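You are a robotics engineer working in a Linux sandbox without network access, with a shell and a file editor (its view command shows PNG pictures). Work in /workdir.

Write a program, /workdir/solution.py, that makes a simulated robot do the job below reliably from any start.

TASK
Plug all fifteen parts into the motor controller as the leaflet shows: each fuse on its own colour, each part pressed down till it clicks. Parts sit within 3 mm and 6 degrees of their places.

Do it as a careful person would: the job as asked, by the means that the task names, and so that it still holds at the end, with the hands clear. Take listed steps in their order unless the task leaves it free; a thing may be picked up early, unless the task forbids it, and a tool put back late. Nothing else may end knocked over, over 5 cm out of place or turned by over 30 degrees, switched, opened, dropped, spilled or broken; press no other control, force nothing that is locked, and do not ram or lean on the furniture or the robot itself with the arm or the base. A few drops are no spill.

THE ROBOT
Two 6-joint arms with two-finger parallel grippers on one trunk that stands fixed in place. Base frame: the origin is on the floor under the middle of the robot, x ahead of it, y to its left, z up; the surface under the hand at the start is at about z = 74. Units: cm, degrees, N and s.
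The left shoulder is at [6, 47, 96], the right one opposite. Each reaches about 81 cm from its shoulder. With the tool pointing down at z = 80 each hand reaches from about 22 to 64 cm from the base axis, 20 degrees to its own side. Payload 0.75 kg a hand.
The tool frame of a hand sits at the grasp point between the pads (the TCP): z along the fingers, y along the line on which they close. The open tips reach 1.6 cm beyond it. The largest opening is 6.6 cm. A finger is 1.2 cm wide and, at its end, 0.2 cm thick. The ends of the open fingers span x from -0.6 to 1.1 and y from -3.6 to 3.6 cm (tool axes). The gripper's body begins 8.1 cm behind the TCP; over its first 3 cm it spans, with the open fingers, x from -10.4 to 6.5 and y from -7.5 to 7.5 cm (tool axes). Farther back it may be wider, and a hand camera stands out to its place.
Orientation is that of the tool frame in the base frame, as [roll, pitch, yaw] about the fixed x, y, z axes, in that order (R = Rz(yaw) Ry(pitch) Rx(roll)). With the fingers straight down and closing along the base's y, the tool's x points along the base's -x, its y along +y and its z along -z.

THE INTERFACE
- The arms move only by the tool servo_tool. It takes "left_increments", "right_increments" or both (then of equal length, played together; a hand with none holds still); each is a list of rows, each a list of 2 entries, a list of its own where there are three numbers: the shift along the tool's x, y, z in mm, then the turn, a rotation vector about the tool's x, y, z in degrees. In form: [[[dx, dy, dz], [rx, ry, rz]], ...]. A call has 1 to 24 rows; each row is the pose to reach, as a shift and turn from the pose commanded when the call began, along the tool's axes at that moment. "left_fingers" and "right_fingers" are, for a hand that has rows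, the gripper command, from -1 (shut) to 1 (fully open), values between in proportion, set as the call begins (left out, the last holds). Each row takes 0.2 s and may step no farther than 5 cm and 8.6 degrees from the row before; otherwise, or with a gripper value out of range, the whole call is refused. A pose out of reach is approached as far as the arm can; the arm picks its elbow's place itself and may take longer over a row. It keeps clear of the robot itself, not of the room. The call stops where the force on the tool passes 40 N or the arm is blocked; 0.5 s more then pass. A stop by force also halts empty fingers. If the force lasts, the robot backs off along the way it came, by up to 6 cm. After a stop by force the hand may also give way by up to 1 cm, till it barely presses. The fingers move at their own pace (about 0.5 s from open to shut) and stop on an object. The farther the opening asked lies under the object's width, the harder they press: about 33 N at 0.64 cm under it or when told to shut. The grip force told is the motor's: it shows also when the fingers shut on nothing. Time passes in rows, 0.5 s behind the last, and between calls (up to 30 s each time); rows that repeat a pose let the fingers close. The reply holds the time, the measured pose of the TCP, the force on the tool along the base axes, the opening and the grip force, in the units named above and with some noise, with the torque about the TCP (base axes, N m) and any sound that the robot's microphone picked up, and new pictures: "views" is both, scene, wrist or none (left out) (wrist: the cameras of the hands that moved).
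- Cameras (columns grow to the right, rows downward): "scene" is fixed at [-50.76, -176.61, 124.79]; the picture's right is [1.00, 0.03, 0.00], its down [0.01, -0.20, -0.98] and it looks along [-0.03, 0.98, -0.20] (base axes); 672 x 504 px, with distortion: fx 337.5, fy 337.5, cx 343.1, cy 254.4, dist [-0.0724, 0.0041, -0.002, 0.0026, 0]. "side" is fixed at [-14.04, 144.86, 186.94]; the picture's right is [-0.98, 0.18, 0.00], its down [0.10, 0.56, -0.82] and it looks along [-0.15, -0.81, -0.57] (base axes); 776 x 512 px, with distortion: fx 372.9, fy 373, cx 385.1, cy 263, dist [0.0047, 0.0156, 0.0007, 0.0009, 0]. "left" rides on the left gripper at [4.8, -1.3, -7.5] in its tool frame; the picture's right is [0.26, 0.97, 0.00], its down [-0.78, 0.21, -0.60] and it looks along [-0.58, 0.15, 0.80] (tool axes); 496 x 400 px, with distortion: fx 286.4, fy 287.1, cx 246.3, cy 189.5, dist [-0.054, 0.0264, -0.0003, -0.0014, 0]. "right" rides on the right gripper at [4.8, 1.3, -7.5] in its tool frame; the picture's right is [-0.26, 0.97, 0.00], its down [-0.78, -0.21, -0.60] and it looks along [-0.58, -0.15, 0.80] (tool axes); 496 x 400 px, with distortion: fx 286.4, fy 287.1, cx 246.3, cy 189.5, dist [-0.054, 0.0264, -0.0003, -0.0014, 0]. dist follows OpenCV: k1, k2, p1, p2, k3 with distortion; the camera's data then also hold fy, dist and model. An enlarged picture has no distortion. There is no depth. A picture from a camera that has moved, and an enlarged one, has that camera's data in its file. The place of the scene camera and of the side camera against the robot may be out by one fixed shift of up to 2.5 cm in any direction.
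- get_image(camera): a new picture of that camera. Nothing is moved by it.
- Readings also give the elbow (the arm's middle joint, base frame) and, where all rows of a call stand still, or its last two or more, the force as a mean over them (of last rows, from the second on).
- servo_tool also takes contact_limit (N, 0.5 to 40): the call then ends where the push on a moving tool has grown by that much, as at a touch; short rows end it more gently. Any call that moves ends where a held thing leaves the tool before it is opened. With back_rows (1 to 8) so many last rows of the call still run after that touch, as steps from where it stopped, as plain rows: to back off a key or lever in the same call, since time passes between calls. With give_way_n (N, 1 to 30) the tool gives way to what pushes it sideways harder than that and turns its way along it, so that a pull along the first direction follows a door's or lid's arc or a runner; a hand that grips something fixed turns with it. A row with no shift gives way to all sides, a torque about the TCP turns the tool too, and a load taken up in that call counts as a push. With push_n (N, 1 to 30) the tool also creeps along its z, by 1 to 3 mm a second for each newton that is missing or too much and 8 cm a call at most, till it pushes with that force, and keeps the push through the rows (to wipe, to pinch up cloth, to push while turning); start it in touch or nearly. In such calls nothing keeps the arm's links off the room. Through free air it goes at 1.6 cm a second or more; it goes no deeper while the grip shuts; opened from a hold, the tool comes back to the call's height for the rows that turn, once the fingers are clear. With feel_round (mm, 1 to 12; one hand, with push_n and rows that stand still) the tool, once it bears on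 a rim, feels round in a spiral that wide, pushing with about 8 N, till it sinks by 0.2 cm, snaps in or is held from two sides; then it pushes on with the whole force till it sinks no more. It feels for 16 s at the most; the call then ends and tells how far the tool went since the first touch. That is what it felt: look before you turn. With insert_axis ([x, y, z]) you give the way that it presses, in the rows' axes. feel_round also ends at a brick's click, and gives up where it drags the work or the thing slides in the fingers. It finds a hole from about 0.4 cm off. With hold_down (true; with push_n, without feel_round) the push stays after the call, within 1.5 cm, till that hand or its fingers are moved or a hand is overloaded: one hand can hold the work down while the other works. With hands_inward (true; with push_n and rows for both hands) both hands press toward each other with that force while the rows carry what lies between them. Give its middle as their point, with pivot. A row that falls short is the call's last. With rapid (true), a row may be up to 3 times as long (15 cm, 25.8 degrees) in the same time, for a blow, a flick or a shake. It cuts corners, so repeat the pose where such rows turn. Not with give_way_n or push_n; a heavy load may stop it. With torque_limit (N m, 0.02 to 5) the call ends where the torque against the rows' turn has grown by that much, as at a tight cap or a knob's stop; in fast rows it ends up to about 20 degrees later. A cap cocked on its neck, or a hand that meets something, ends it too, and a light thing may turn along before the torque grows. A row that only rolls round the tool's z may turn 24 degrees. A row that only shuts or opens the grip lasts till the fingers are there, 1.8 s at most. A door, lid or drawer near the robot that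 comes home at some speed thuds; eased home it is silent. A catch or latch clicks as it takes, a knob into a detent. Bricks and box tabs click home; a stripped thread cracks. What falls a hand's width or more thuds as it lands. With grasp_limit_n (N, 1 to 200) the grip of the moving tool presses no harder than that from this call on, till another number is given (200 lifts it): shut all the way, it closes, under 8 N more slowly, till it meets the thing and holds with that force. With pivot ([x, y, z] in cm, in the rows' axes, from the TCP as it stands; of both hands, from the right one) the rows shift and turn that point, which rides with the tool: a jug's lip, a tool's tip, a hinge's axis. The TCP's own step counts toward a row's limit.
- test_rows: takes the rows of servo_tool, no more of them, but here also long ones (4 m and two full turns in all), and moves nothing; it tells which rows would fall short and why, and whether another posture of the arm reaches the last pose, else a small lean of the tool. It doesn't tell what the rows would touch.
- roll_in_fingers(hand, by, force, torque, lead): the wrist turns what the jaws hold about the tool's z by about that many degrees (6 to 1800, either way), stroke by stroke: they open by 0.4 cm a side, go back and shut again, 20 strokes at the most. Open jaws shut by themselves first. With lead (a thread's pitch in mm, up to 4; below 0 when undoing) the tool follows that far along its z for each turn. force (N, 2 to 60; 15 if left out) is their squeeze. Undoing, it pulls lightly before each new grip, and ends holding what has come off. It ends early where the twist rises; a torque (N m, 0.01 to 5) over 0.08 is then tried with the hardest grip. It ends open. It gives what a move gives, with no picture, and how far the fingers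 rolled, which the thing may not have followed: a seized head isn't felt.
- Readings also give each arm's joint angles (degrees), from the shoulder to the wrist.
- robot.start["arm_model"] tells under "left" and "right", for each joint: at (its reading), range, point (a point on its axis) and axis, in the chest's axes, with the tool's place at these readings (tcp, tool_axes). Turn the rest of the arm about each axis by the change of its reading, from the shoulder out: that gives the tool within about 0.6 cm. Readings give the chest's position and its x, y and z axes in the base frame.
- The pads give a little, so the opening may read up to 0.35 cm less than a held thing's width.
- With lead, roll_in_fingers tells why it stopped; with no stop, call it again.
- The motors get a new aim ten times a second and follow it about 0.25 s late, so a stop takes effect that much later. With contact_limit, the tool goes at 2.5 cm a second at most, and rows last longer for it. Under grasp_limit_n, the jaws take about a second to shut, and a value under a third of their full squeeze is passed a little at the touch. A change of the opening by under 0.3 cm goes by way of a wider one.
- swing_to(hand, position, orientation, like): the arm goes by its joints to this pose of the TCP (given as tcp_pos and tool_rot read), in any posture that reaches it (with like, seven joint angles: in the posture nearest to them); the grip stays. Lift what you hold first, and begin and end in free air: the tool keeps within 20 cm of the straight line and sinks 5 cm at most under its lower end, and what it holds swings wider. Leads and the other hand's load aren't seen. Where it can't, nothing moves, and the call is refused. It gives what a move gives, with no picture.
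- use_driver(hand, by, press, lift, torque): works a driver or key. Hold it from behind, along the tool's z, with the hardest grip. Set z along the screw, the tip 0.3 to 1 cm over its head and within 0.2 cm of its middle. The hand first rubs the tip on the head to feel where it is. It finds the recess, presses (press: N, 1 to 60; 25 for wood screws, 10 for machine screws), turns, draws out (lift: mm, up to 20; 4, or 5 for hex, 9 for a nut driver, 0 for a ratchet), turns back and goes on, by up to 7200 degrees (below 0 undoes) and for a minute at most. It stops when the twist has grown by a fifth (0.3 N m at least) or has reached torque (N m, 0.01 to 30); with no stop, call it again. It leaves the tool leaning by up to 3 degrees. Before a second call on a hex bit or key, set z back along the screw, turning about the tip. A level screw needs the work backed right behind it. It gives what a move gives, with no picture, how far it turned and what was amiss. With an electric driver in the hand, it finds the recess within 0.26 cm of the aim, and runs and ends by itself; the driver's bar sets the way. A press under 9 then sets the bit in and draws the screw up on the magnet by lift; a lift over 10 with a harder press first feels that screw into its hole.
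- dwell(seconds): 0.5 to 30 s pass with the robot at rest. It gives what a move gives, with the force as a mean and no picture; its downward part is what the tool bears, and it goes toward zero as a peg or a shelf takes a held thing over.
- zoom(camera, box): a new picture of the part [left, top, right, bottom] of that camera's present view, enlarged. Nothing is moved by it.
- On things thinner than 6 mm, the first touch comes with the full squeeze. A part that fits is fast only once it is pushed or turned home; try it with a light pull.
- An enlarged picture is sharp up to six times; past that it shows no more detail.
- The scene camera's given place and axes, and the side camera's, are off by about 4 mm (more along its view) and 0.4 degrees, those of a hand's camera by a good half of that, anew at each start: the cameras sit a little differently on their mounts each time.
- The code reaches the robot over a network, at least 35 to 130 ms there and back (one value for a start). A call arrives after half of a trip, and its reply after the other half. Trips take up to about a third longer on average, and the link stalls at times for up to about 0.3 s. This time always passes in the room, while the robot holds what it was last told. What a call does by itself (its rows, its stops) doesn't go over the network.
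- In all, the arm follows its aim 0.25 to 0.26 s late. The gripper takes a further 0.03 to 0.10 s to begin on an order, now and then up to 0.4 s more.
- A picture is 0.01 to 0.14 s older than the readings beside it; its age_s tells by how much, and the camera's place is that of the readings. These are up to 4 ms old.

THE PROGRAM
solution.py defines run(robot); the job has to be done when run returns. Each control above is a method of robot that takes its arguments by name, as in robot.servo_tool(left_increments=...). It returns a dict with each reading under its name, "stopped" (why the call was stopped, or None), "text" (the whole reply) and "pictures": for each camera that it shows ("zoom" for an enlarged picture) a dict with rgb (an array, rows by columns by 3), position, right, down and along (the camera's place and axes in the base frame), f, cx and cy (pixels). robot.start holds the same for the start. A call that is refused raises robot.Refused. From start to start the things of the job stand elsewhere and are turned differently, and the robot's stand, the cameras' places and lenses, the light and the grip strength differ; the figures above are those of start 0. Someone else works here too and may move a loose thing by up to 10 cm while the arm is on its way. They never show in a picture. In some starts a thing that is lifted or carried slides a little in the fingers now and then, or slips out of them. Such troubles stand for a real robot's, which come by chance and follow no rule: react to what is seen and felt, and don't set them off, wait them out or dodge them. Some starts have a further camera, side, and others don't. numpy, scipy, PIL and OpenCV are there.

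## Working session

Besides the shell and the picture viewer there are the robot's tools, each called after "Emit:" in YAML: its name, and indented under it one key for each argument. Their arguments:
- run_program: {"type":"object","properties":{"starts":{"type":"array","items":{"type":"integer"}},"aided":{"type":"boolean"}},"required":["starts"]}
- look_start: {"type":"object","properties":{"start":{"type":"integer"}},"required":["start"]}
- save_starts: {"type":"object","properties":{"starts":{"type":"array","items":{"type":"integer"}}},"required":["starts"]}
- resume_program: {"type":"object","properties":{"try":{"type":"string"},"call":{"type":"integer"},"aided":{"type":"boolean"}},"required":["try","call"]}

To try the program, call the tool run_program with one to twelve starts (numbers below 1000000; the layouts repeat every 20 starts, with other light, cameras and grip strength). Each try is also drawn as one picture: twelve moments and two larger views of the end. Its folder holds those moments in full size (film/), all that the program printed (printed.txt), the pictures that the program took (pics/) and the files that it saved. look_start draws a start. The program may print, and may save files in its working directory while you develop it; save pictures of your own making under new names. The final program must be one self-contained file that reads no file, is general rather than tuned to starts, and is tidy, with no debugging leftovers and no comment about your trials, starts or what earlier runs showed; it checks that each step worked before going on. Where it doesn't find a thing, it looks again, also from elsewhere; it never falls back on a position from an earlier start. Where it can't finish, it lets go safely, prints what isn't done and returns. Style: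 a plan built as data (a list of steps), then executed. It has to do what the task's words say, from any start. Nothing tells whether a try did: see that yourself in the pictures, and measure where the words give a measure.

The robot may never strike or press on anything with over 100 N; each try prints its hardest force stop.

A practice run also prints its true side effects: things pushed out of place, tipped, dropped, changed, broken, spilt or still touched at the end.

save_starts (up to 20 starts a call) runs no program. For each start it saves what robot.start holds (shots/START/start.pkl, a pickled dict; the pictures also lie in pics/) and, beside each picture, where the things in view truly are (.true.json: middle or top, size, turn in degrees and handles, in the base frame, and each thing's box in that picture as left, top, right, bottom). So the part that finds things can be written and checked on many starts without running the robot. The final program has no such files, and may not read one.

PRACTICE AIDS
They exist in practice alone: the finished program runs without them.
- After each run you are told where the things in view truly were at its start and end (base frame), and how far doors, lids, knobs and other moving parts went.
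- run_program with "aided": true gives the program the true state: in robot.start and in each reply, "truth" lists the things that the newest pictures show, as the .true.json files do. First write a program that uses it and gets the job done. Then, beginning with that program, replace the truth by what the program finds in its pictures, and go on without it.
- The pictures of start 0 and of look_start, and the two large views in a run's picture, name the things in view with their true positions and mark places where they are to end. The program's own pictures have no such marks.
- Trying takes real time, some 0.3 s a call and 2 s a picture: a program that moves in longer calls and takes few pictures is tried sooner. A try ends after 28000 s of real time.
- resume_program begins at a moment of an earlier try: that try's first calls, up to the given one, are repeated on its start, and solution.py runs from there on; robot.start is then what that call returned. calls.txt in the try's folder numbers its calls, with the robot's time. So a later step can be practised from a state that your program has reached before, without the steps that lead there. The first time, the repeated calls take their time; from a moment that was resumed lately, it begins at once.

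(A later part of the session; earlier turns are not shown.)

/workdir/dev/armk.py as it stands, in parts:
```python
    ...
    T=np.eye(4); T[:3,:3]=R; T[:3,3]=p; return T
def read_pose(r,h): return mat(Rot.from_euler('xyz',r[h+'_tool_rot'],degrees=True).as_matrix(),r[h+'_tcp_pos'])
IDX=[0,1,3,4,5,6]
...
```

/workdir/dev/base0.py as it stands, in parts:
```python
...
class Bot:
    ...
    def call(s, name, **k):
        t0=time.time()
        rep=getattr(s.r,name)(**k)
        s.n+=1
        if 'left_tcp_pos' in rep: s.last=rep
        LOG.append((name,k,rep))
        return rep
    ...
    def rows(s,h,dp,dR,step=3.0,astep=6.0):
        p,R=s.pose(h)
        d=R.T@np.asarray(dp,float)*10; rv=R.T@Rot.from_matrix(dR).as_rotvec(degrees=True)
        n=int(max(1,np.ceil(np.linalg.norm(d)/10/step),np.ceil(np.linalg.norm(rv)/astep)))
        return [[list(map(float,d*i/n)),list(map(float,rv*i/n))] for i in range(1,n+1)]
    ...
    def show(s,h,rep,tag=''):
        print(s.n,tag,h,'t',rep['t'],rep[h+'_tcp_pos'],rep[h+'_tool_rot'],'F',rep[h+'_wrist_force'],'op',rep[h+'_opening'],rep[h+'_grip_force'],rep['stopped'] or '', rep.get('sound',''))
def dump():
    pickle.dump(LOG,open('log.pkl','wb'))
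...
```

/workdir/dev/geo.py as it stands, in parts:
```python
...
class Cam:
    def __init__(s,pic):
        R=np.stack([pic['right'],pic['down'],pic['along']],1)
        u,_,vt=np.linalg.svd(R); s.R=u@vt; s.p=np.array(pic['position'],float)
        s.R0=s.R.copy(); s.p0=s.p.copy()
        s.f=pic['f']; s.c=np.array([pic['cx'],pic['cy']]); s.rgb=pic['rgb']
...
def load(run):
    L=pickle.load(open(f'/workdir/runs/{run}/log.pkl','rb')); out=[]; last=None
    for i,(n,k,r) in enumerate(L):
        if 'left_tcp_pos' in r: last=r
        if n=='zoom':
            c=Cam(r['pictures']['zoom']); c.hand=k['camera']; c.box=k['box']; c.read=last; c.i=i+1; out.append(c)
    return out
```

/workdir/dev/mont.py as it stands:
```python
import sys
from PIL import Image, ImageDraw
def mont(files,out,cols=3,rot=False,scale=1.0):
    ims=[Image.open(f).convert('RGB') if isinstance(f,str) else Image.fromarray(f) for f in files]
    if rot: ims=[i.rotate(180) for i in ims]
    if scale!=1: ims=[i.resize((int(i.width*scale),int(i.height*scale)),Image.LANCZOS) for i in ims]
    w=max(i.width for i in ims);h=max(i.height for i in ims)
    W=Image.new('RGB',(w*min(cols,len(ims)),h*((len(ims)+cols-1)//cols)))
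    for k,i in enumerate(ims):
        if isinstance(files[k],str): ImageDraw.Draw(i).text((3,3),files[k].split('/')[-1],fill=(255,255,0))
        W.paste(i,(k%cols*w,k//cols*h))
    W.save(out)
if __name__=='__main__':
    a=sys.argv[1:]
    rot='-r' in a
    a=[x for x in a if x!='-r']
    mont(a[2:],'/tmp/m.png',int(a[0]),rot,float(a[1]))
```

```bash
mkdir -p /workdir/src; cd /workdir; cat > src/a_geometry.py <<'EOF'
from dataclasses import dataclass, field

import cv2
import numpy as np
from scipy.optimize import least_squares
from scipy.spatial.transform import Rotation

# ---------------------------------------------------------------------------
# Poses (4 x 4 matrices, cm)
# ---------------------------------------------------------------------------

DEG = np.pi / 180
UP = np.array([0.0, 0.0, 1.0])


def pose(rotation=None, position=(0, 0, 0)):
    result = np.eye(4)
    if rotation is not None:
        result[:3, :3] = rotation
    result[:3, 3] = position
    return result


def shift(x=0.0, y=0.0, z=0.0):
    return pose(None, (x, y, z))


def turn_matrix(vector):
    return cv2.Rodrigues(np.asarray(vector, float))[0]


def turn_vector(matrix):
    return Rotation.from_matrix(matrix[:3, :3]).as_rotvec()


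def turn(axis, degrees):
    return pose(turn_matrix(np.eye(3)["xyz".index(axis)] * degrees * DEG))


def inverse(frame):
    return pose(frame[:3, :3].T, -frame[:3, :3].T @ frame[:3, 3])


def apply(frame, points):
    return np.asarray(points) @ frame[:3, :3].T + frame[:3, 3]


def from_twist(twist):
    """The pose of a shift (first three numbers) and a rotation vector (last three)."""
    return pose(turn_matrix(twist[3:]), twist[:3])


def to_twist(frame):
    return np.r_[frame[:3, 3], turn_vector(frame)]


def difference(goal, now):
    """Shift and rotation vector that lead from one pose to another, in the outer axes."""
    return np.r_[goal[:3, 3] - now[:3, 3], turn_vector(goal @ inverse(now))]


def moved(frame, twist):
    """A pose shifted, and turned about its own origin, in the outer axes."""
    return pose(turn_matrix(twist[3:]) @ frame[:3, :3], frame[:3, 3] + twist[:3])


def spread(cm, degrees):
    """Six standard deviations for a twist."""
    return np.r_[np.broadcast_to(cm, 3), np.broadcast_to(degrees, 3) * DEG]


def length(vectors):
    return np.linalg.norm(vectors, axis=-1)


def heading(frame):
    return np.arctan2(frame[1, 0] - frame[0, 1], frame[0, 0] + frame[1, 1]) / DEG


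# ---------------------------------------------------------------------------
# Shapes: lists of flat, convex, coloured faces
# ---------------------------------------------------------------------------

def rectangle(x, y, size_x, size_y):
    return np.array([[1, 1], [-1, 1], [-1, -1], [1, -1]]) * [size_x / 2, size_y / 2] + [x, y]


def circle(x, y, diameter, corners=24):
    angles = np.arange(corners) * 2 * np.pi / corners
    return np.c_[np.cos(angles), np.sin(angles)] * diameter / 2 + [x, y]


def level(outline, z):
    return np.c_[outline, np.full(len(outline), z)]


def patch(outline, z, colour, layer=1):
    """A mark that lies on a level face."""
    return [(level(outline, z + 0.002 * layer), colour)]


def solid(foot, top, side_colour, top_colour=None):
    sides = [(np.array([foot[i - 1], foot[i], top[i], top[i - 1]]), side_colour) for i in range(len(foot))]
    return sides + [(top, top_colour or side_colour), (foot[::-1], side_colour)]


def prism(outline, low, high, side_colour, top_colour=None):
    return solid(level(outline, low), level(outline, high), side_colour, top_colour)


class Shape:
    """Faces as arrays. A face whose colour is None only hides what lies behind it."""

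    def __init__(self, faces):
        corners = [corners for corners, _ in faces]
        sizes = [len(c) for c in corners]
        self.colours = np.array([colour or (np.nan,) * 3 for _, colour in faces], float)
        self.points = np.vstack(corners)
        self.first = np.r_[0, np.cumsum(sizes)]
        self.face_of = np.repeat(np.arange(len(faces)), sizes)
        self.next = np.concatenate([np.roll(np.arange(n), -1) + at for n, at in zip(sizes, self.first)])
        a, b, c = (self.points[self.first[:-1] + i] for i in range(3))
        normals = np.cross(b - a, c - b)
        self.normals = normals / length(normals)[:, None]


EOF
cat > src/c_vision.py <<'EOF'
# ---------------------------------------------------------------------------
# Vision: draw the model as a camera would see it, and fit its edges to the picture
# ---------------------------------------------------------------------------

NEAR = 0.8


class View:
    """An undistorted picture and the pose of its camera."""

    def __init__(self, picture, camera):
        self.rgb = picture["rgb"].astype(np.float32)
        self.smooth = cv2.GaussianBlur(self.rgb, (0, 0), 0.8)
        self.height, self.width = self.rgb.shape[:2]
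        self.f = picture["f"]
        self.centre = np.array([picture["cx"], picture["cy"]])
        self.camera = camera

    def pixels(self, local):
        return local[..., :2] / local[..., 2:] * self.f + self.centre

    def project(self, points):
        return self.pixels(apply(inverse(self.camera), points))

    def on_level(self, pixels, z):
        """Where the rays through these pixels meet the level plane at z."""
        flat = (np.asarray(pixels, float) - self.centre) / self.f
        rays = np.concatenate([flat, np.ones_like(flat[..., :1])], -1) @ self.camera[:3, :3].T
        return self.camera[:3, 3] + rays * (z - self.camera[2, 3]) / np.minimum(rays[..., 2:], -1e-6)

    def inside(self, pixels, margin=0):
        return np.all((pixels >= margin) & (pixels <= [self.width - 1 - margin, self.height - 1 - margin]), -1)


def clipped(corners):
    """The part of a polygon that lies in front of the camera."""
    result = []
    for a, b in zip(corners, np.roll(corners, -1, 0)):
        if a[2] >= NEAR:
            result.append(a)
        if (a[2] >= NEAR) != (b[2] >= NEAR):
            result.append(a + (b - a) * (NEAR - a[2]) / (b[2] - a[2]))
    return np.array(result)


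class Drawing:
    """Which face of which item shows at each pixel of a view. An item is (shape, pose)."""

    def __init__(self, view, items):
        self.view, self.items = view, items
        self.face = np.full((view.height, view.width), -1, np.int32)
        self.nearness = np.zeros(self.face.shape, np.float32)
        self.offsets = np.r_[0, np.cumsum([len(shape.colours) for shape, _ in items])]
        self.colours = np.vstack([shape.colours for shape, _ in items] + [[np.nan] * 3])
        self.planes = np.zeros((len(self.colours), 3))
        self.columns = ((np.arange(view.width) - view.centre[0]) / view.f).astype(np.float32)
        self.rows = ((np.arange(view.height) - view.centre[1]) / view.f).astype(np.float32)[:, None]
        for (shape, frame), offset in zip(items, self.offsets):
            self._draw(shape, inverse(view.camera) @ frame, offset)
        self.colours = np.minimum(self.colours * self._gain(), 255)

    def _draw(self, shape, local, offset):
        view, first = self.view, shape.first
        points = apply(local, shape.points)
        normals = shape.normals @ local[:3, :3].T
        distance = np.sum(normals * points[first[:-1]], 1)
        pixels = view.pixels(np.c_[points[:, :2], np.maximum(points[:, 2], 1e-3)])
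        cut = np.minimum.reduceat(points[:, 2], first[:-1]) < NEAR
        ahead = np.maximum.reduceat(points[:, 2], first[:-1]) > NEAR
        within = np.all((np.maximum.reduceat(pixels, first[:-1]) >= 0)
                        & (np.minimum.reduceat(pixels, first[:-1]) < [view.width, view.height]), 1)
        for face in np.flatnonzero((distance < -1e-3) & ahead & (within | cut)):
            span = slice(first[face], first[face + 1])
            outline = view.pixels(clipped(points[span])) if cut[face] else pixels[span]
            left, top = np.maximum(np.floor(outline.min(0)), 0).astype(int)
            right, bottom = np.minimum(np.ceil(outline.max(0)) + 1, [view.width, view.height]).astype(int)
            if left >= right or top >= bottom:
                continue
            mask = np.zeros((bottom - top, right - left), np.uint8)
            cv2.fillPoly(mask, [np.round((outline - [left, top]) * 16).astype(np.int32)], 1, shift=4)
            plane = self.planes[offset + face] = normals[face] / distance[face]
            a, b, c = plane.astype(np.float32)
            nearness = a * self.columns[left:right] + (b * self.rows[top:bottom] + c)
            nearness = np.minimum(nearness, np.float32(1 / max(points[span, 2].min(), NEAR)))
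            shows = (nearness > self.nearness[top:bottom, left:right]) & mask.view(bool)
            np.copyto(self.nearness[top:bottom, left:right], nearness, where=shows)
            np.copyto(self.face[top:bottom, left:right], offset + face, where=shows)

    def _gain(self):
        """The picture's brightness and colour cast against the model's colours."""
        drawn = self.colours[self.face[::6, ::6]].reshape(-1, 3)
        usable = drawn.sum(1) > 150
        if usable.sum() < 20:
            return np.ones(3)
        return np.median(self.view.smooth[::6, ::6].reshape(-1, 3)[usable] / drawn[usable], 0)

    def mask(self, item):
        return (self.face >= self.offsets[item]) & (self.face < self.offsets[item + 1])

    def face_at(self, pixels):
        at = np.round(pixels).astype(int)
        return self.face[at[:, 1], at[:, 0]]

    def edge_points(self, item, spacing):
        """Points on the item's visible edges: places, normals in the picture, colour steps."""
        view, (shape, frame), offset = self.view, self.items[item], self.offsets[item]
        points = apply(inverse(view.camera) @ frame, shape.points)
        edges = np.flatnonzero(self.planes[offset + shape.face_of].any(1))
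        start, end = points[edges], points[shape.next[edges]]
        ahead = np.maximum(start[:, 2], end[:, 2]) > NEAR + 0.1
        edges, start, end = edges[ahead], start[ahead], end[ahead]
        for near, far in ((start, end), (end, start)):
            cut = near[:, 2] < NEAR
            near[cut] += (far[cut] - near[cut]) * (NEAR - near[cut, 2:]) / (far[cut, 2:] - near[cut, 2:])
        along = view.pixels(end) - view.pixels(start)
        counts = (length(along) / spacing).astype(int)
        edge = np.repeat(np.arange(len(edges)), counts)
        share = ((np.arange(len(edge)) - np.repeat(np.cumsum(counts) - counts, counts) + 1) / (counts[edge] + 1))
        share = share * start[edge, 2] / (share * start[edge, 2] + (1 - share) * end[edge, 2])
        local = start[edge] + (end[edge] - start[edge]) * share[:, None]
        keep = view.inside(view.pixels(local), 6)
        edge, local = edge[keep], local[keep]
        pixels = view.pixels(local)
        normals = along[edge][:, ::-1] * [-1, 1] / length(along[edge])[:, None]
        own = offset + shape.face_of[edges[edge]]
        other = self.face_at(pixels + 1.6 * normals)
        behind = np.sum(self.planes[other] * local, 1)
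        steps = self.colours[other] - self.colours[own]
        keep = (self.face_at(pixels - 1.6 * normals) == own) & (behind < 1.0001) & (length(steps) > 12)
        self.source = edges[edge][keep]
        return apply(view.camera, local[keep]), normals[keep], steps[keep]


class Edges:
    """Edge points of the model, each with the likeliest matching edges in the picture."""

    def __init__(self, drawing, movers, reach, spacing):
        view = self.view = drawing.view
        found = [drawing.edge_points(item, spacing) for item in movers]
        self.points, self.normals, steps = (np.vstack(part) for part in zip(*found))
        self.pixels = view.project(self.points)
        self.offsets = self.scores = np.zeros((len(self.points), 1))
        self.weights = np.minimum(length(steps) / 70, 1)
        if len(self.points):
            self._search(steps, reach)

    def _search(self, steps, reach):
        offsets = np.arange(-reach - 3, reach + 4)
        lines = self.pixels[:, None] + self.normals[:, None] * offsets[:, None]
        sideways = self.normals[:, None, ::-1] * [1, -1]
        profile = np.mean([cv2.remap(self.view.smooth, (lines + side * sideways).astype(np.float32), None,
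                                     cv2.INTER_LINEAR, borderMode=cv2.BORDER_REPLICATE)
                           for side in (-1.5, 0, 1.5)], 0)
        size = length(steps)[:, None]
        change = profile[:, 2:] - profile[:, :-2]
        slope = np.einsum("ntc,nc->nt", change, steps / size)
        before, at, after = slope[:, 1:-3], slope[:, 2:-2], slope[:, 3:-1]
        wide = profile[:, 5:-1] - profile[:, 1:-5]
        likeness = np.clip((before + after) / (length(wide) + 1), 0, 1) ** 4
        scores = np.clip((before + after - 4) / (0.5 * size), 0, 1) * likeness * ((at > before) & (at >= after))
        peaks = offsets[3:-3] + 0.5 * (after - before) / np.maximum(2 * at - before - after, 1e-3)
        best = np.argsort(-scores, 1)[:, :4]
        self.scores = np.take_along_axis(scores, best, 1)
        self.offsets = np.where(self.scores > 0, np.take_along_axis(peaks, best, 1), 0)

    def match(self, motion, anchor, blur):
        """After a motion: each point's miss in pixels, its match, and its slope per twist at the anchor."""
        camera = self.view.camera
        points = apply(motion, self.points)
        local = apply(inverse(camera), points)
        misses = self.offsets - np.sum((self.view.pixels(local) - self.pixels) * self.normals, 1)[:, None]
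        chances = self.scores * np.exp(-0.5 * (misses / blur) ** 2)
        total = chances.sum(1)
        inward = -np.sum(self.normals * local[:, :2], 1) / local[:, 2]
        slope = np.c_[self.normals, inward] * self.view.f / local[:, 2:] @ camera[:3, :3].T @ anchor[:3, :3]
        slope = np.c_[slope, np.cross(apply(inverse(anchor), points), slope)]
        return (chances * misses).sum(1) / (total + 1e-9), total / (total + 0.15) * 1.15, slope


@dataclass
class Fit:
    motion: np.ndarray
    score: float
    points: int
    information: np.ndarray


def align(scenes, movers, anchor, freedom, reaches=(10, 4), spacing=5):
    """Find the rigid motion that lays some items' edges on those in the pictures.

    scenes: (view, items) pairs; movers: the items that move; freedom: standard deviations of
    the motion in the anchor's frame; reaches: how many pixels are searched, pass by pass.
    """
    prior = np.diag(1 / np.square(freedom))
    twist, score, count, information = np.zeros(6), 0.0, 0, prior
    motion = np.eye(4)
    for reach in reaches:
        undo = inverse(motion)
        sets = [Edges(Drawing(view, [(shape, motion @ frame if i in movers else frame)
                                     for i, (shape, frame) in enumerate(items)]), movers, reach, spacing)
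                for view, items in scenes]
        weights = np.concatenate([edges.weights for edges in sets])
        count = len(weights)
        if count < 8:
            return Fit(np.eye(4), 0.0, count, prior)
        for blur in np.r_[np.geomspace(reach * 0.6, 1.0, 4 + reach // 2), 1.0, 1.0]:
            matches = [edges.match(motion @ undo, anchor @ shift(*twist[:3]), blur) for edges in sets]
            misses, match, slope = (np.concatenate(part) for part in zip(*matches))
            weighted = slope.T * (match * weights / blur ** 2)
            information = weighted @ slope + prior
            step = np.linalg.solve(information, weighted @ misses - prior @ twist)
            twist = to_twist(moved(from_twist(twist), step))
            motion = anchor @ from_twist(twist) @ inverse(anchor)
        score = float(np.minimum(match, 1) @ weights / weights.sum())
    return Fit(motion, score, count, information)


EOF
cat > dev/pm.py <<'EOF'
# parametric model for measuring the kit (development only)
import sys,pickle,json,os
exec(open('/workdir/src/a_geometry.py').read()); exec(open('/workdir/src/c_vision.py').read())
P0=dict(pcbx=17,pcby=25,matz=-1.2,alz=-.8,alx=17,aly=25,
 rowm=5.8,rowd=.3,rowp=-5.1,c1=9.4,c2=5.1,c3=.8,rowr=5.8,r1=-4.5,r2=-9.4,rowf=.4,f1=-3.7,f2=-6.8,f3=-9.9,yp=8.4,yd=.8,rowk=-4.8,k1=-4.8,k2=-9.8,
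 mx=1.0,my=2.1,mh=.9,mix=.6,miy=1.7, h=.9,
 dgap=.6,dw=.55,dl1=2.3,dl2=1.8,wall=.2, pgap=.9,pl1=4.5,pl2=3.4, sgap=1.0,sl1=2.9,sl2=1.9,
 rgap=.65,rw=.6,rl=1.8, fw=.6,fl=1.9,fsx=.5,fsl=.55, fpx=2.3,fpy=1.9,
 ex=1.3,eh=.8,sd=.6,sh=2.2,
 padx=1.0,padl=20,padw=15,padyl=21.5,padyr=-21.5,padz=-.2)
COL=dict(pcb=(50,105,58),mat=(135,158,168),pink=(228,150,152),pinks=(150,95,98),al=(170,165,155),als=(170,165,155),blk=(22,21,20),blkt=(46,44,41),slot=(12,12,11),
 grn=(58,112,42),grnt=(100,178,82),hole=(22,52,20),red=(115,24,20),redt=(185,48,42),rslot=(50,12,10),pr=(200,40,38),pb=(55,110,195),py=(220,180,35),wood=(200,155,100),enc=(85,95,70),enct=(180,168,152),sh=(150,145,130),sht=(205,195,180))
def board_faces(P,C=COL):
    p=type('P',(),P); F=prism(rectangle(0,0,p.pcbx,p.pcby),-.16,0,C['hole'],C['pcb'])+prism(rectangle(0,0,p.alx,p.aly),p.matz,p.alz,None,None)
    def sock(x,y,sx,sy,cs='blk',ct='blkt',ch='slot'):
        return prism(rectangle(x,y,sx,sy),0,p.h,C[cs],C[ct])+patch(rectangle(x,y,sx-2*p.wall,sy-2*p.wall),p.h,C[ch])
    for y in (p.c1,p.c2,p.c3):
        F+=prism(rectangle(p.rowm,y,p.mx,p.my),0,p.mh,C['grn'],C['grnt'])+patch(rectangle(p.rowm,y,p.mix,p.miy),p.mh,C['hole'])
        F+=sock(p.rowd+p.dgap,y,p.dw,p.dl1,'red','redt','rslot')+sock(p.rowd-p.dgap,y,p.dw,p.dl2)
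    F+=sock(p.rowp+p.pgap,p.yp,p.dw,p.pl1)+sock(p.rowp-p.pgap,p.yp,p.dw,p.pl2)+sock(p.rowp+p.sgap,p.yd,p.dw,p.sl1)+sock(p.rowp-p.sgap,p.yd,p.dw,p.sl2)
    for y in (p.r1,p.r2):
        for s in (1,-1): F+=sock(p.rowr,y+s*p.rgap,p.rl,p.rw)
    for y,c in ((p.f1,'pr'),(p.f2,'pb'),(p.f3,'py')):
        F+=patch(rectangle(p.rowf,y,p.fpx,p.fpy),0,C[c])+prism(rectangle(p.rowf,y,p.fl,p.fw),0,p.h,C['blk'],C['blkt'])
        for s in (1,-1): F+=patch(rectangle(p.rowf+s*p.fsx,y,p.fsl,p.fw-2*p.wall),p.h,C['slot'])
    for y in (p.k1,p.k2):
        F+=prism(rectangle(p.rowk,y,p.ex,p.ex),0,p.eh,None,C['enct'])+prism(circle(p.rowk,y,p.sd,12),p.eh,p.sh,C['sh'],C['sht'])
    return F
def ground_faces(P,C=COL):
    p=type('P',(),P); F=prism(rectangle(1,0,30,60),p.matz-1,p.matz,None,C['mat'])
    for y in (p.padyl,p.padyr): F+=prism(rectangle(p.padx,y,p.padl,p.padw),p.matz,p.padz,C['pinks'],C['pink'])
    return F
def finger_mask(opening):
    F=[]
    for s in (1,-1):
        def sec(x0,x1,y0,y1,z): return level(rectangle((x0+x1)/2,s*(opening/2+(y0+y1)/2),x1-x0,y1-y0),z)
        F+=solid(sec(-2.5,3.2,-.25,2.9,-5.5),sec(-.85,.85,-.25,.45,1.85),None)
    return Shape(F)
def cam_of(pic):
    u,_,vt=np.linalg.svd(np.stack([pic['right'],pic['down'],pic['along']],1)); return pose(u@vt,pic['position'])
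def read_pose(r,h): return pose(Rotation.from_euler('xyz',r[h+'_tool_rot'],degrees=True).as_matrix(),r[h+'_tcp_pos'])
def load(run):
    L=pickle.load(open(f'/workdir/runs/{run}/log.pkl','rb')); out=[]; last=None
    for i,(n,k,r) in enumerate(L):
        if 'left_tcp_pos' in r: last=r; new=True
        if n=='zoom':
            pic=r['pictures']['zoom']; v=View(pic,cam_of(pic)); h=k['camera']
            if new or out[-1]['hand']!=h: out.append(dict(views=[],hand=h,read=last,camread=v.camera.copy(),tool=read_pose(last,h),opening=last[h+'_opening'],i=i+1,run=run)); new=False
            out[-1]['views'].append(v)
    return out
def overlay(view,items,movers=None,scale=1,rot=True,spacing=3):
    d=Drawing(view,items); im=cv2.resize(np.clip(view.rgb,0,255).astype(np.uint8),None,fx=scale,fy=scale,interpolation=cv2.INTER_CUBIC)
    for i in (range(len(items)) if movers is None else movers):
        for u in view.project(d.edge_points(i,spacing)[0]):
            u=np.round((u+.5)*scale-.5).astype(int); im[u[1],u[0]]=(0,255,255)
    return np.ascontiguousarray(im[::-1,::-1]) if rot else im
BOARD0=shift(55,-.5,76.2)
sys.path.insert(0,'/workdir/dev')
from mont import mont
np.set_printoptions(precision=2,suppress=True,linewidth=170)
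EOF
cat > /tmp/a.py <<'EOF'
exec(open('/workdir/dev/pm.py').read())
import time
S=load('004_start1'); B=Shape(board_faces(P0)); G=Shape(ground_faces(P0)); ims=[]
rng=np.random.default_rng(0)
def items(s,cam): return [(B,np.eye(4)),(G,np.eye(4)),(finger_mask(s['opening']),cam@inverse(s['camread'])@s['tool'])]
def fit(s,cam,vs,reaches):
    for v in vs: v.camera=cam
    f=align([(v,items(s,cam)) for v in vs],[0],cam,spread(1,5),reaches); return inverse(f.motion)@cam,f.score
out={}
for order,e in (([8,9,10,11,12,13],np.r_[-.6,-.23,.2,np.array([-5.2,1.6,5.45])*DEG]),([0,1,2,3,4,5,6],np.zeros(6))):
  for i in order:
    s=S[i]; c0=inverse(BOARD0)@s['camread']; t0=time.time()
    R=[fit(s,moved(c0,e+(k>0)*rng.normal(size=6)*spread(.2,2.5 if i==0 else 1)),s['views'][:1],(20,8)) for k in range(40 if i==0 else 10)]
    cam,sc=max(R,key=lambda r:r[1]); cam,sc2=fit(s,cam,s['views'],(8,4)); e=difference(cam,c0)
    print(i,s['hand'],round(sc,2),round(sc2,2),e[:3],e[3:]/DEG,time.time()-t0); out[(s['run'],s['i'])]=cam
    for v in s['views']:
        v.camera=cam
        if i in(0,1,2,8,9,10): ims.append(overlay(v,items(s,cam)))
pickle.dump(out,open('/workdir/dev/cams.pkl','wb'))
mont(ims,'/tmp/m.png',4)
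EOF
python3 /tmp/a.py
```

```text
8 left 0.8 0.59 [-1.03 -0.36  0.38] [-4.93  0.98  5.57] 0.3020195960998535
9 left 0.71 0.6 [-1.19 -0.68 -1.85] [-3.59 -5.25  6.73] 0.2827932834625244
10 left 0.72 0.67 [-0.68 -0.07  0.44] [-6.13  1.19  5.48] 0.2701683044433594
11 left 0.9 0.86 [-0.58 -0.05  0.36] [-6.83  1.51  5.06] 0.22003889083862305
12 left 0.61 0.67 [-0.83 -0.29  0.32] [-6.61  2.5   4.83] 0.31504225730895996
13 left 0.61 0.55 [-0.21 -0.6  -0.4 ] [-5.1   0.39  6.96] 0.2534201145172119
0 right 0.7 0.56 [-1.01 -0.98 -2.56] [ 4.08 -5.32  0.7 ] 0.8979456424713135
1 right 0.72 0.58 [-0.78  0.57 -1.22] [ 0.69 -3.11 -1.45] 0.24830389022827148
2 right 0.63 0.49 [-0.85 -0.11 -0.01] [ 2.28 -0.84 -0.39] 0.254227876663208
3 right 0.56 0.52 [-0.63  0.04 -0.26] [ 1.8  -1.   -1.19] 0.2325897216796875
4 right 0.64 0.66 [-0.91 -0.34  0.29] [ 1.78  1.03 -0.3 ] 0.3011817932128906
5 right 0.7 0.67 [-0.7  -0.47  0.26] [ 1.72  0.64 -0.97] 0.2861335277557373
6 right 0.77 0.79 [-0.46 -0.63  0.26] [ 1.57  0.4  -1.23] 0.23245596885681152
```

View /tmp/m.png

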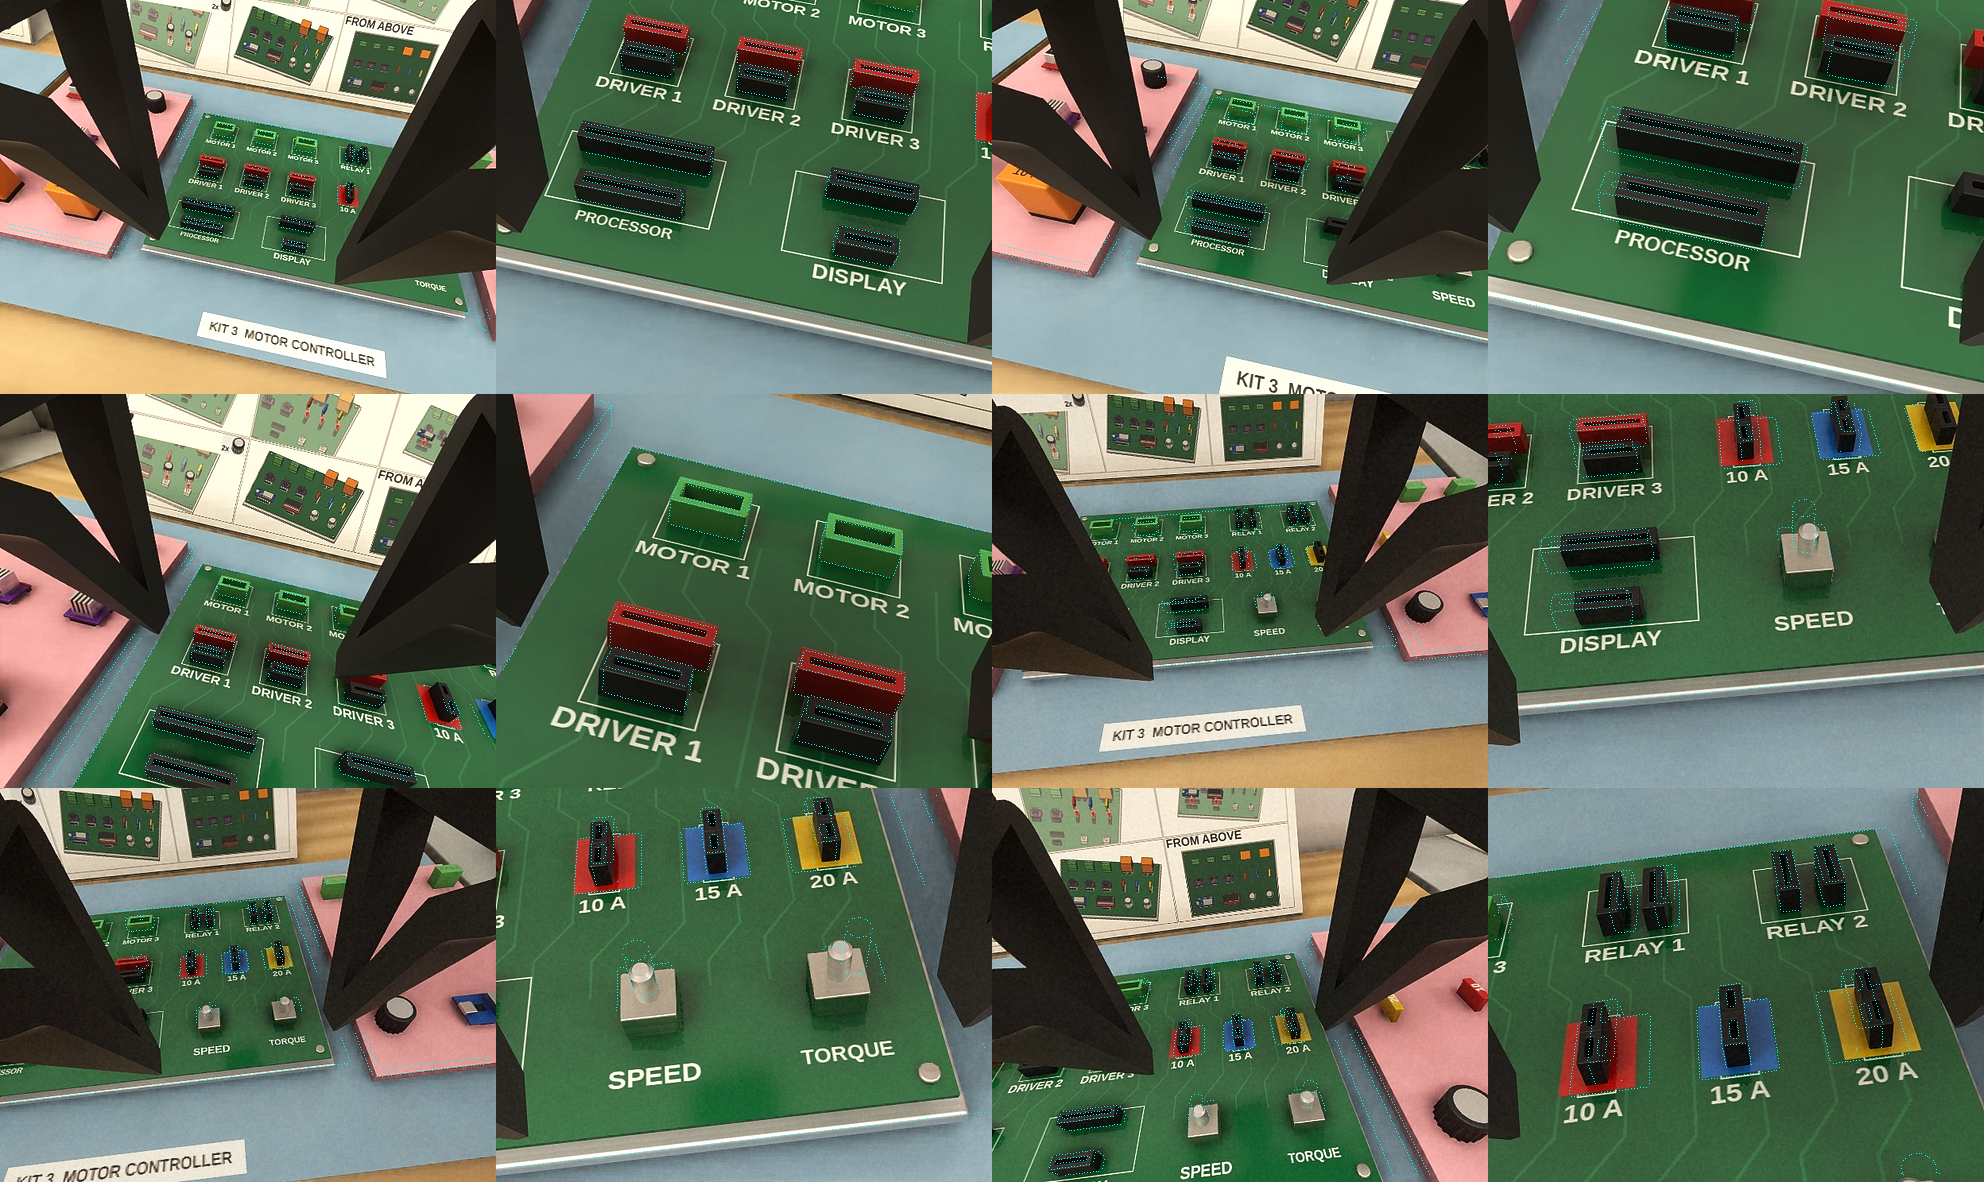

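```bash
cd /workdir; cat >> dev/pm.py <<'EOF'
P0.update(sh=1.7,k2=-9.5,f1=-3.6,f3=-10.0,padw=14.5,padl=20.5,padyl=21.8,padyr=-21.8,
  foot=-.95, tx=1.2,ty=2.1,tz0=.85,tz1=2.45, rx=2.1,ry=2.7,rz0=.8,rz1=1.1,rz2=4.2,rbx=2.1,rby=2.7,
  vx=1.6,vy=2.1,vz0=1.05,vz1=1.2,vhx=1.0,vhy=1.1,vhz=2.25,vhcx=0.,vrx=.65,vrw=.25,vrl=1.9, ux=1.9,uy=.5,uz0=.8,uz1=2.0,
  qx=2.2,qy=4.9,qz0=1.05,qz1=1.2,qsx=1.7,qsy=2.6,qsc=-.8,qsz=1.8,qux=.9,quy=.75,quc=2.05,quz=1.5,qcy=1.15,qcw=.5,qpc=0.,
  sx=2.6,sy=4.6,sz0=1.05,sz1=1.2,sbx=1.9,sby=4.2,sbz=2.0,sbc=0.,stx=1.7,sty=4.0, kd=1.95,kz=1.55,kc=1.4)
COL.update(plug=(62,115,48),plugt=(100,165,85),ora=(175,95,20),orat=(235,135,25),pur=(60,22,80),purt=(90,35,125),hs=(140,125,125),hst=(150,140,135),
  fred=(150,25,25),fredt=(200,45,45),fblue=(35,65,135),fbluet=(60,105,190),fyellow=(170,125,20),fyellowt=(220,180,45),blu=(15,40,95),blut=(25,65,150),tin=(130,125,125),tint=(175,165,155),
  dred=(115,25,25),dredt=(170,40,38),wht=(170,160,150),whtt=(215,205,190),scr=(38,35,33),kn=(28,24,24),knt=(48,44,44),cap=(185,180,175))
PARTS=[('processor',49,-24.25),('display',63,24.5),('driver',56,26.9),('driver',56,21.6),('driver',56,16.3),('plug',63,-17.3),('plug',63,-22.6),('plug',63,-27.9),('relay',49,25),('relay',49,17.5),('red',56,-22.6),('blue',56,-27.9),('yellow',56,-17.3),('knob',63,17),('knob',49,-17.3)]
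def part_faces(kind,P,C=COL):
    p=type('P',(),P); R=rectangle
    if kind=='plug': return prism(R(0,0,p.tx,p.ty),p.tz0,p.tz1,C['plug'],C['plugt'])
    if kind=='relay': return prism(R(0,0,p.rbx,p.rby),p.rz0,p.rz1,C['blk'])+prism(R(0,0,p.rx,p.ry),p.rz1,p.rz2,C['ora'],C['orat'])
    if kind=='driver': return prism(R(0,0,p.vx-.1,p.vy-.3),.75,p.vz0,None)+prism(R(0,0,p.vx,p.vy),p.vz0,p.vz1,C['pur'],C['purt'])+prism(R(p.vhcx,0,p.vhx,p.vhy),p.vz1,p.vhz,C['hs'],C['hst'])+patch(R(p.vrx,0,p.vrw,p.vrl),p.vz1,C['redt'])
    if kind in('red','blue','yellow'): return prism(R(0,0,p.ux,p.uy),p.uz0,p.uz1,C['f'+kind],C['f'+kind+'t'])
    if kind=='processor': return prism(R(0,0,p.qx-.1,p.qy-1),.75,p.qz0,None)+prism(R(0,p.qpc,p.qx,p.qy),p.qz0,p.qz1,C['blu'],C['blut'])+prism(R(0,p.qsc,p.qsx,p.qsy),p.qz1,p.qsz,C['tin'],C['tint'])+prism(R(0,p.quc,p.qux,p.quy),p.qz1,p.quz,C['tin'],C['tint'])+patch(R(0,p.qcy,p.qcw,p.qcw),p.qz1+.05,C['scr'])
    if kind=='display': return prism(R(0,0,p.sx-.3,p.sy-2),.75,p.sz0,None)+prism(R(0,0,p.sx,p.sy),p.sz0,p.sz1,C['dred'],C['dredt'])+prism(R(p.sbc,0,p.sbx,p.sby),p.sz1,p.sbz,C['wht'],C['whtt'])+patch(R(p.sbc,0,p.stx,p.sty),p.sbz,C['scr'])
    if kind=='knob': return prism(circle(0,0,p.kd,16),0,p.kz,C['kn'],C['knt'])+patch(circle(0,0,p.kc,16),p.kz,C['cap'])
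def all_faces(P,C=COL):
    F=board_faces(P,C)+ground_faces(P,C)
    for k,x,y in PARTS:
        F+=[(c+[x-55,y+.5,P['padz'] if k=='knob' else P['foot']],col) for c,col in part_faces(k,P,C)]
    return F
def ba(build,P,free,shots,extra,sched,camprior=None,show=True):
    # shots: dicts with views, cam (pose in the model's frame)
    P=dict(P); Pi=dict(P)
    for reach,blurs in sched:
        A=Shape(build(P)); D=np.stack([(Shape(build({**P,k:P[k]+.01})).points-A.points)/.01 for k in free],-1)
        E=[]
        for j,s in enumerate(shots):
            for v in s['views']:
                v.camera=s['cam']; d=Drawing(v,[(A,np.eye(4))]+extra(s)); e=Edges(d,[0],reach,4)
                if len(e.points)<3: continue
                a,b=d.source,A.next[d.source]; t=(length(e.points-A.points[a])/length(A.points[b]-A.points[a]))[:,None,None]
                E.append((j,e,D[a]*(1-t)+D[b]*t,e.points.copy()))
        n=len(free); x=np.zeros(n); M=[np.eye(4) for s in shots]
        for blur in blurs:
            H=np.diag(np.r_[np.full(n,1/.2**2),np.tile(1/spread(1,5)**2,len(shots))]); g=np.zeros(len(H)); g[:n]=-(x+[P[k]-Pi[k] for k in free])/.2**2; sc=np.zeros((len(shots),3))
            for j,e,Dp,p0 in E:
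                e.points=p0+Dp@x; m,w,sl=e.match(M[j],np.eye(4),blur)
                J=np.c_[np.einsum('nc,nck->nk',sl[:,:3],Dp),sl]; ix=np.r_[:n,n+6*j:n+6*j+6]; W=J.T*(w*e.weights/blur**2)
                H[np.ix_(ix,ix)]+=W@J; g[ix]+=W@m; sc[j]+=[w@e.weights,e.weights.sum(),(w*m*m)@e.weights]
            st=np.linalg.solve(H,g); x+=st[:n]; M=[from_twist(st[n+6*j:n+6*j+6])@M[j] for j in range(len(shots))]
        for k,d in zip(free,x): P[k]+=d
        for s,m,c in zip(shots,M,sc): s['cam']=inverse(m)@s['cam']; s['score']=c[0]/(c[1]+1e-9); s['rms']=np.sqrt(c[2]/(c[0]+1e-9))
    sd=np.sqrt(np.diag(np.linalg.inv(H)))[:n]
    if show: print(' '.join(f'{k}={P[k]:.3f}'+('?' if s>.03 else '') for k,s in zip(free,sd)))
    return P
def fingers_of(s): return [(finger_mask(s['opening']),s['cam']@inverse(s['camread'])@s['tool'])]
def locate(s,A,cam,vs,reaches):
    for v in vs: v.camera=cam
    s['cam']=cam
    f=align([(v,[(A,np.eye(4))]+fingers_of(s)) for v in vs],[0],cam,spread(.3,5),reaches); return inverse(f.motion)@cam,f.score*min(1,f.points/100)
EOF
cat > /tmp/a.py <<'EOF'
exec(open('/workdir/dev/pm.py').read())
S=[s for i,s in enumerate(load('004_start1')) if i!=7]; S2=[s for s in load('005_start1') if s['tool'][2,3]<100]
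rng=np.random.default_rng(0)
def init(S,P):
  A=Shape(all_faces(P))
  for s in S:
    e=np.r_[-.6,-.1,.35,np.array([-6,1.4,5.3])*DEG] if s['hand']=='left' else np.r_[-.7,-.4,.26,np.array([1.7,.6,-.9])*DEG]
    c0=inverse(BOARD0)@s['camread']
    R=[locate(s,A,moved(c0,e+(k>0)*rng.normal(size=6)*spread(.2,1.2)),s['views'][:1],(20,8)) for k in range(12)]
    s['cam'],_=max(R,key=lambda r:r[1])
keys=list(P0); kb=[k for k in keys[:keys.index('foot')] if k not in('pcby','alx','aly','alz')]
init(S,P0); sched=[(16,[10,8,6,5,4,3]),(10,[5,4,3,2]),(6,[3,2,1.5,1]),(4,[1.5,1,1])]
P=ba(all_faces,P0,kb,S,fingers_of,sched)
init(S+S2,P); S=S+S2
free=[k for k in keys if k not in('foot','alx','aly','alz')]
P=ba(all_faces,P,free,S,fingers_of,sched)
P=ba(all_faces,P,free,S,fingers_of,sched[1:])
for s in S:
    e=difference(s['cam'],inverse(BOARD0)@s['camread']); print(s['hand'],s['i'],s['tool'][:3,3],round(s['score'],2),round(s['rms'],2),e[:3],e[3:]/DEG)
pickle.dump((P,{(s['run'],s['i']):s['cam'] for s in S}),open('/workdir/dev/ba1.pkl','wb'))
A=Shape(all_faces(P)); ims=[]
for i in (1,2,9,13,14,17,19,20,21,22,24,26):
    s=S[i]; v=s['views'][1]; v.camera=s['cam']; ims.append(overlay(v,[(A,np.eye(4))]+fingers_of(s)))
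mont(ims,'/tmp/m.png',4)
EOF
time python3 /tmp/a.py
```

```text
pcbx=17.295 matz=-1.416 rowm=5.998 rowd=0.471 rowp=-4.865 c1=9.430 c2=5.120 c3=0.810 rowr=5.987 r1=-4.518 r2=-9.850 rowf=0.668 f1=-3.698 f2=-7.186 f3=-10.665 yp=8.393 yd=0.805 rowk=-4.867 k1=-5.132 k2=-10.060 mx=1.117 my=2.129 mh=0.889 mix=0.641 miy=1.684 h=0.894 dgap=0.652 dw=0.639 dl1=2.385 dl2=1.867 wall=0.219 pgap=0.917 pl1=4.486 pl2=3.445 sgap=1.048 sl1=2.908 sl2=1.864 rgap=0.665 rw=0.628 rl=1.911 fw=0.564 fl=1.869 fsx=0.471 fsl=0.556 fpx=2.281 fpy=1.866 ex=1.399 eh=0.902 sd=0.618 sh=1.929 padx=1.211 padl=21.433 padw=14.244? padyl=22.045? padyr=-22.067? padz=-0.402
pcbx=17.062 pcby=24.465 matz=-1.349 rowm=5.827 rowd=0.395 rowp=-4.844 c1=9.233 c2=5.012 c3=0.792 rowr=5.829 r1=-4.424 r2=-9.654 rowf=0.586 f1=-3.619 f2=-7.038 f3=-10.444 yp=8.205 yd=0.784 rowk=-4.848 k1=-5.014 k2=-9.839 mx=1.106 my=2.080 mh=0.904 mix=0.634 miy=1.649 h=0.891 dgap=0.640 dw=0.625 dl1=2.333 dl2=1.828 wall=0.214 pgap=0.901 pl1=4.388 pl2=3.369 sgap=1.030 sl1=2.848 sl2=1.825 rgap=0.653 rw=0.614 rl=1.880 fw=0.552 fl=1.837 fsx=0.463 fsl=0.546 fpx=2.251 fpy=1.826 ex=1.364 eh=0.901 sd=0.604 sh=1.902 padx=1.069 padl=21.009 padw=14.780 padyl=21.998 padyr=-22.004 padz=-0.365 tx=1.188 ty=2.070 tz0=0.673 tz1=2.292 rx=2.005 ry=2.637 rz0=0.631 rz1=1.095 rz2=3.971 rbx=1.957 rby=2.691 vx=1.536 vy=2.102 vz0=0.664 vz1=1.000 vhx=1.058 vhy=1.210 vhz=2.072 vhcx=0.042 vrx=0.785 vrw=0.164 vrl=2.096 ux=1.846 uy=0.463 uz0=0.665 uz1=1.828 qx=2.184 qy=4.747 qz0=0.740 qz1=1.046 qsx=1.567 qsy=2.565 qsc=-0.707 qsz=1.600 qux=0.812 quy=0.796 quc=2.094 quz=1.307 qcy=1.129 qcw=0.530 qpc=-0.006 sx=2.569 sy=4.601 sz0=0.685 sz1=1.037 sbx=1.933 sby=4.208 sbz=1.795 sbc=0.332 stx=1.682 sty=3.986 kd=1.963 kz=1.653 kc=1.524
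pcbx=17.062 pcby=24.462 matz=-1.351 rowm=5.826 rowd=0.395 rowp=-4.843 c1=9.232 c2=5.012 c3=0.793 rowr=5.831 r1=-4.423 r2=-9.654 rowf=0.586 f1=-3.618 f2=-7.037 f3=-10.443 yp=8.206 yd=0.785 rowk=-4.848 k1=-5.012 k2=-9.838 mx=1.106 my=2.079 mh=0.905 mix=0.634 miy=1.648 h=0.890 dgap=0.640 dw=0.625 dl1=2.333 dl2=1.828 wall=0.214 pgap=0.901 pl1=4.388 pl2=3.368 sgap=1.030 sl1=2.848 sl2=1.828 rgap=0.653 rw=0.615 rl=1.880 fw=0.552 fl=1.837 fsx=0.463 fsl=0.546 fpx=2.250 fpy=1.825 ex=1.363 eh=0.901 sd=0.604 sh=1.901 padx=1.069 padl=21.011 padw=14.781 padyl=21.999 padyr=-22.004 padz=-0.366 tx=1.188 ty=2.071 tz0=0.672 tz1=2.291 rx=2.007 ry=2.637 rz0=0.628 rz1=1.094 rz2=3.970 rbx=1.955 rby=2.691 vx=1.535 vy=2.102 vz0=0.663 vz1=0.999 vhx=1.059 vhy=1.212 vhz=2.070 vhcx=0.044 vrx=0.786 vrw=0.162 vrl=2.126 ux=1.846 uy=0.463 uz0=0.664 uz1=1.827 qx=2.184 qy=4.747 qz0=0.738 qz1=1.045 qsx=1.567 qsy=2.565 qsc=-0.706 qsz=1.599 qux=0.812 quy=0.796 quc=2.095 quz=1.306 qcy=1.130 qcw=0.530 qpc=-0.005 sx=2.566 sy=4.602 sz0=0.680 sz1=1.035 sbx=1.927 sby=4.208 sbz=1.793 sbc=0.332 stx=1.681 sty=3.987 kd=1.963 kz=1.652 kc=1.524
right 5 [43.87 -3.21 86.27] 0.86 0.59 [-0.38 -0.14  0.22] [ 2.05  0.42 -0.46]
right 9 [45.95 -7.95 84.26] 0.88 0.45 [-0.4  -0.29  0.37] [ 2.51  0.37 -0.84]
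right 13 [51.17 -7.83 83.25] 0.86 0.54 [-0.49 -0.33  0.23] [ 2.39  0.13 -0.67]
right 17 [55.91 -7.93 81.67] 0.83 0.5 [-0.5  -0.36  0.12] [ 2.15  0.2  -0.75]
right 21 [50.11  0.08 83.12] 0.86 0.43 [-0.54 -0.37  0.02] [ 1.86  0.84 -0.28]
right 25 [49.95  4.82 82.96] 0.84 0.54 [-0.3  -0.62  0.11] [ 1.78  0.76 -0.52]
right 29 [57.05  2.05 82.61] 0.85 0.5 [-0.17 -0.74  0.13] [ 1.85  0.49 -0.68]
left 38 [44.14  4.11 87.98] 0.86 0.45 [-0.49 -0.41  0.14] [-4.99  1.32  5.62]
left 42 [46.83  6.95 82.75] 0.85 0.46 [-0.39 -0.37  0.22] [-5.09  1.07  6.28]
left 46 [52.9   7.22 82.46] 0.86 0.41 [-0.4  -0.23  0.13] [-6.23  0.95  5.59]
left 50 [57.95  6.92 83.25] 0.9 0.41 [-0.43 -0.13  0.03] [-7.01  0.95  4.89]
left 54 [50.17 -0.06 83.15] 0.87 0.45 [-0.45 -0.28  0.04] [-6.61  2.29  4.74]
left 58 [51.71 -2.83 81.94] 0.86 0.54 [-0.25  0.23  0.33] [-6.17  2.76  5.86]
left 19 [43.93 19.27 92.12] 0.83 0.57 [-0.56 -0.38 -0.01] [-5.62  0.12  6.42]
left 22 [50.33 21.6  84.79] 0.63 0.74 [-0.57 -0.25 -0.02] [-4.62 -0.87  6.63]
left 25 [56.76 21.18 83.5 ] 0.76 0.57 [-0.38 -0.23  0.08] [-5.61 -0.37  6.4 ]
left 28 [61.97 21.65 84.03] 0.85 0.44 [-0.36  0.01  0.13] [-6.79 -0.31  5.76]
left 31 [49.97 24.42 84.28] 0.79 0.72 [-0.76  0.18 -0.08] [-4.2  -0.43  8.38]
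left 34 [56.1  19.87 86.14] 0.73 0.54 [-0.1  -0.19  0.18] [-6.36 -0.24  5.26]
left 37 [44.11 20.67 82.31] 0.86 0.46 [-0.48 -0.56  0.08] [-6.15  0.92  6.92]
right 58 [ 44.07 -20.22  91.88] 0.82 0.61 [-0.72 -0.16  0.07] [ 2.56 -0.42 -1.1 ]
right 61 [ 50.1  -22.47  85.  ] 0.78 0.58 [-0.59 -0.16  0.3 ] [ 2.33 -0.65 -1.15]
right 64 [ 56.74 -22.39  83.57] 0.84 0.49 [-0.62 -0.26  0.27] [ 2.28 -0.6  -0.99]
right 67 [ 61.97 -22.23  84.25] 0.87 0.32 [-0.72 -0.28  0.19] [ 2.06 -0.75 -1.08]
right 70 [ 50.05 -25.86  84.21] 0.81 0.68 [-0.43 -0.49  0.22] [ 1.53 -1.02 -2.48]
right 73 [ 56.12 -20.6   86.05] 0.87 0.44 [-0.75  0.06  0.24] [ 2.42 -0.06 -0.36]
right 76 [ 43.88 -21.5   82.33] 0.89 0.5 [-0.67 -0.17  0.16] [ 1.8   0.24 -1.51]
real	0m28.396s
user	0m30.958s
sys	0m0.510s
```

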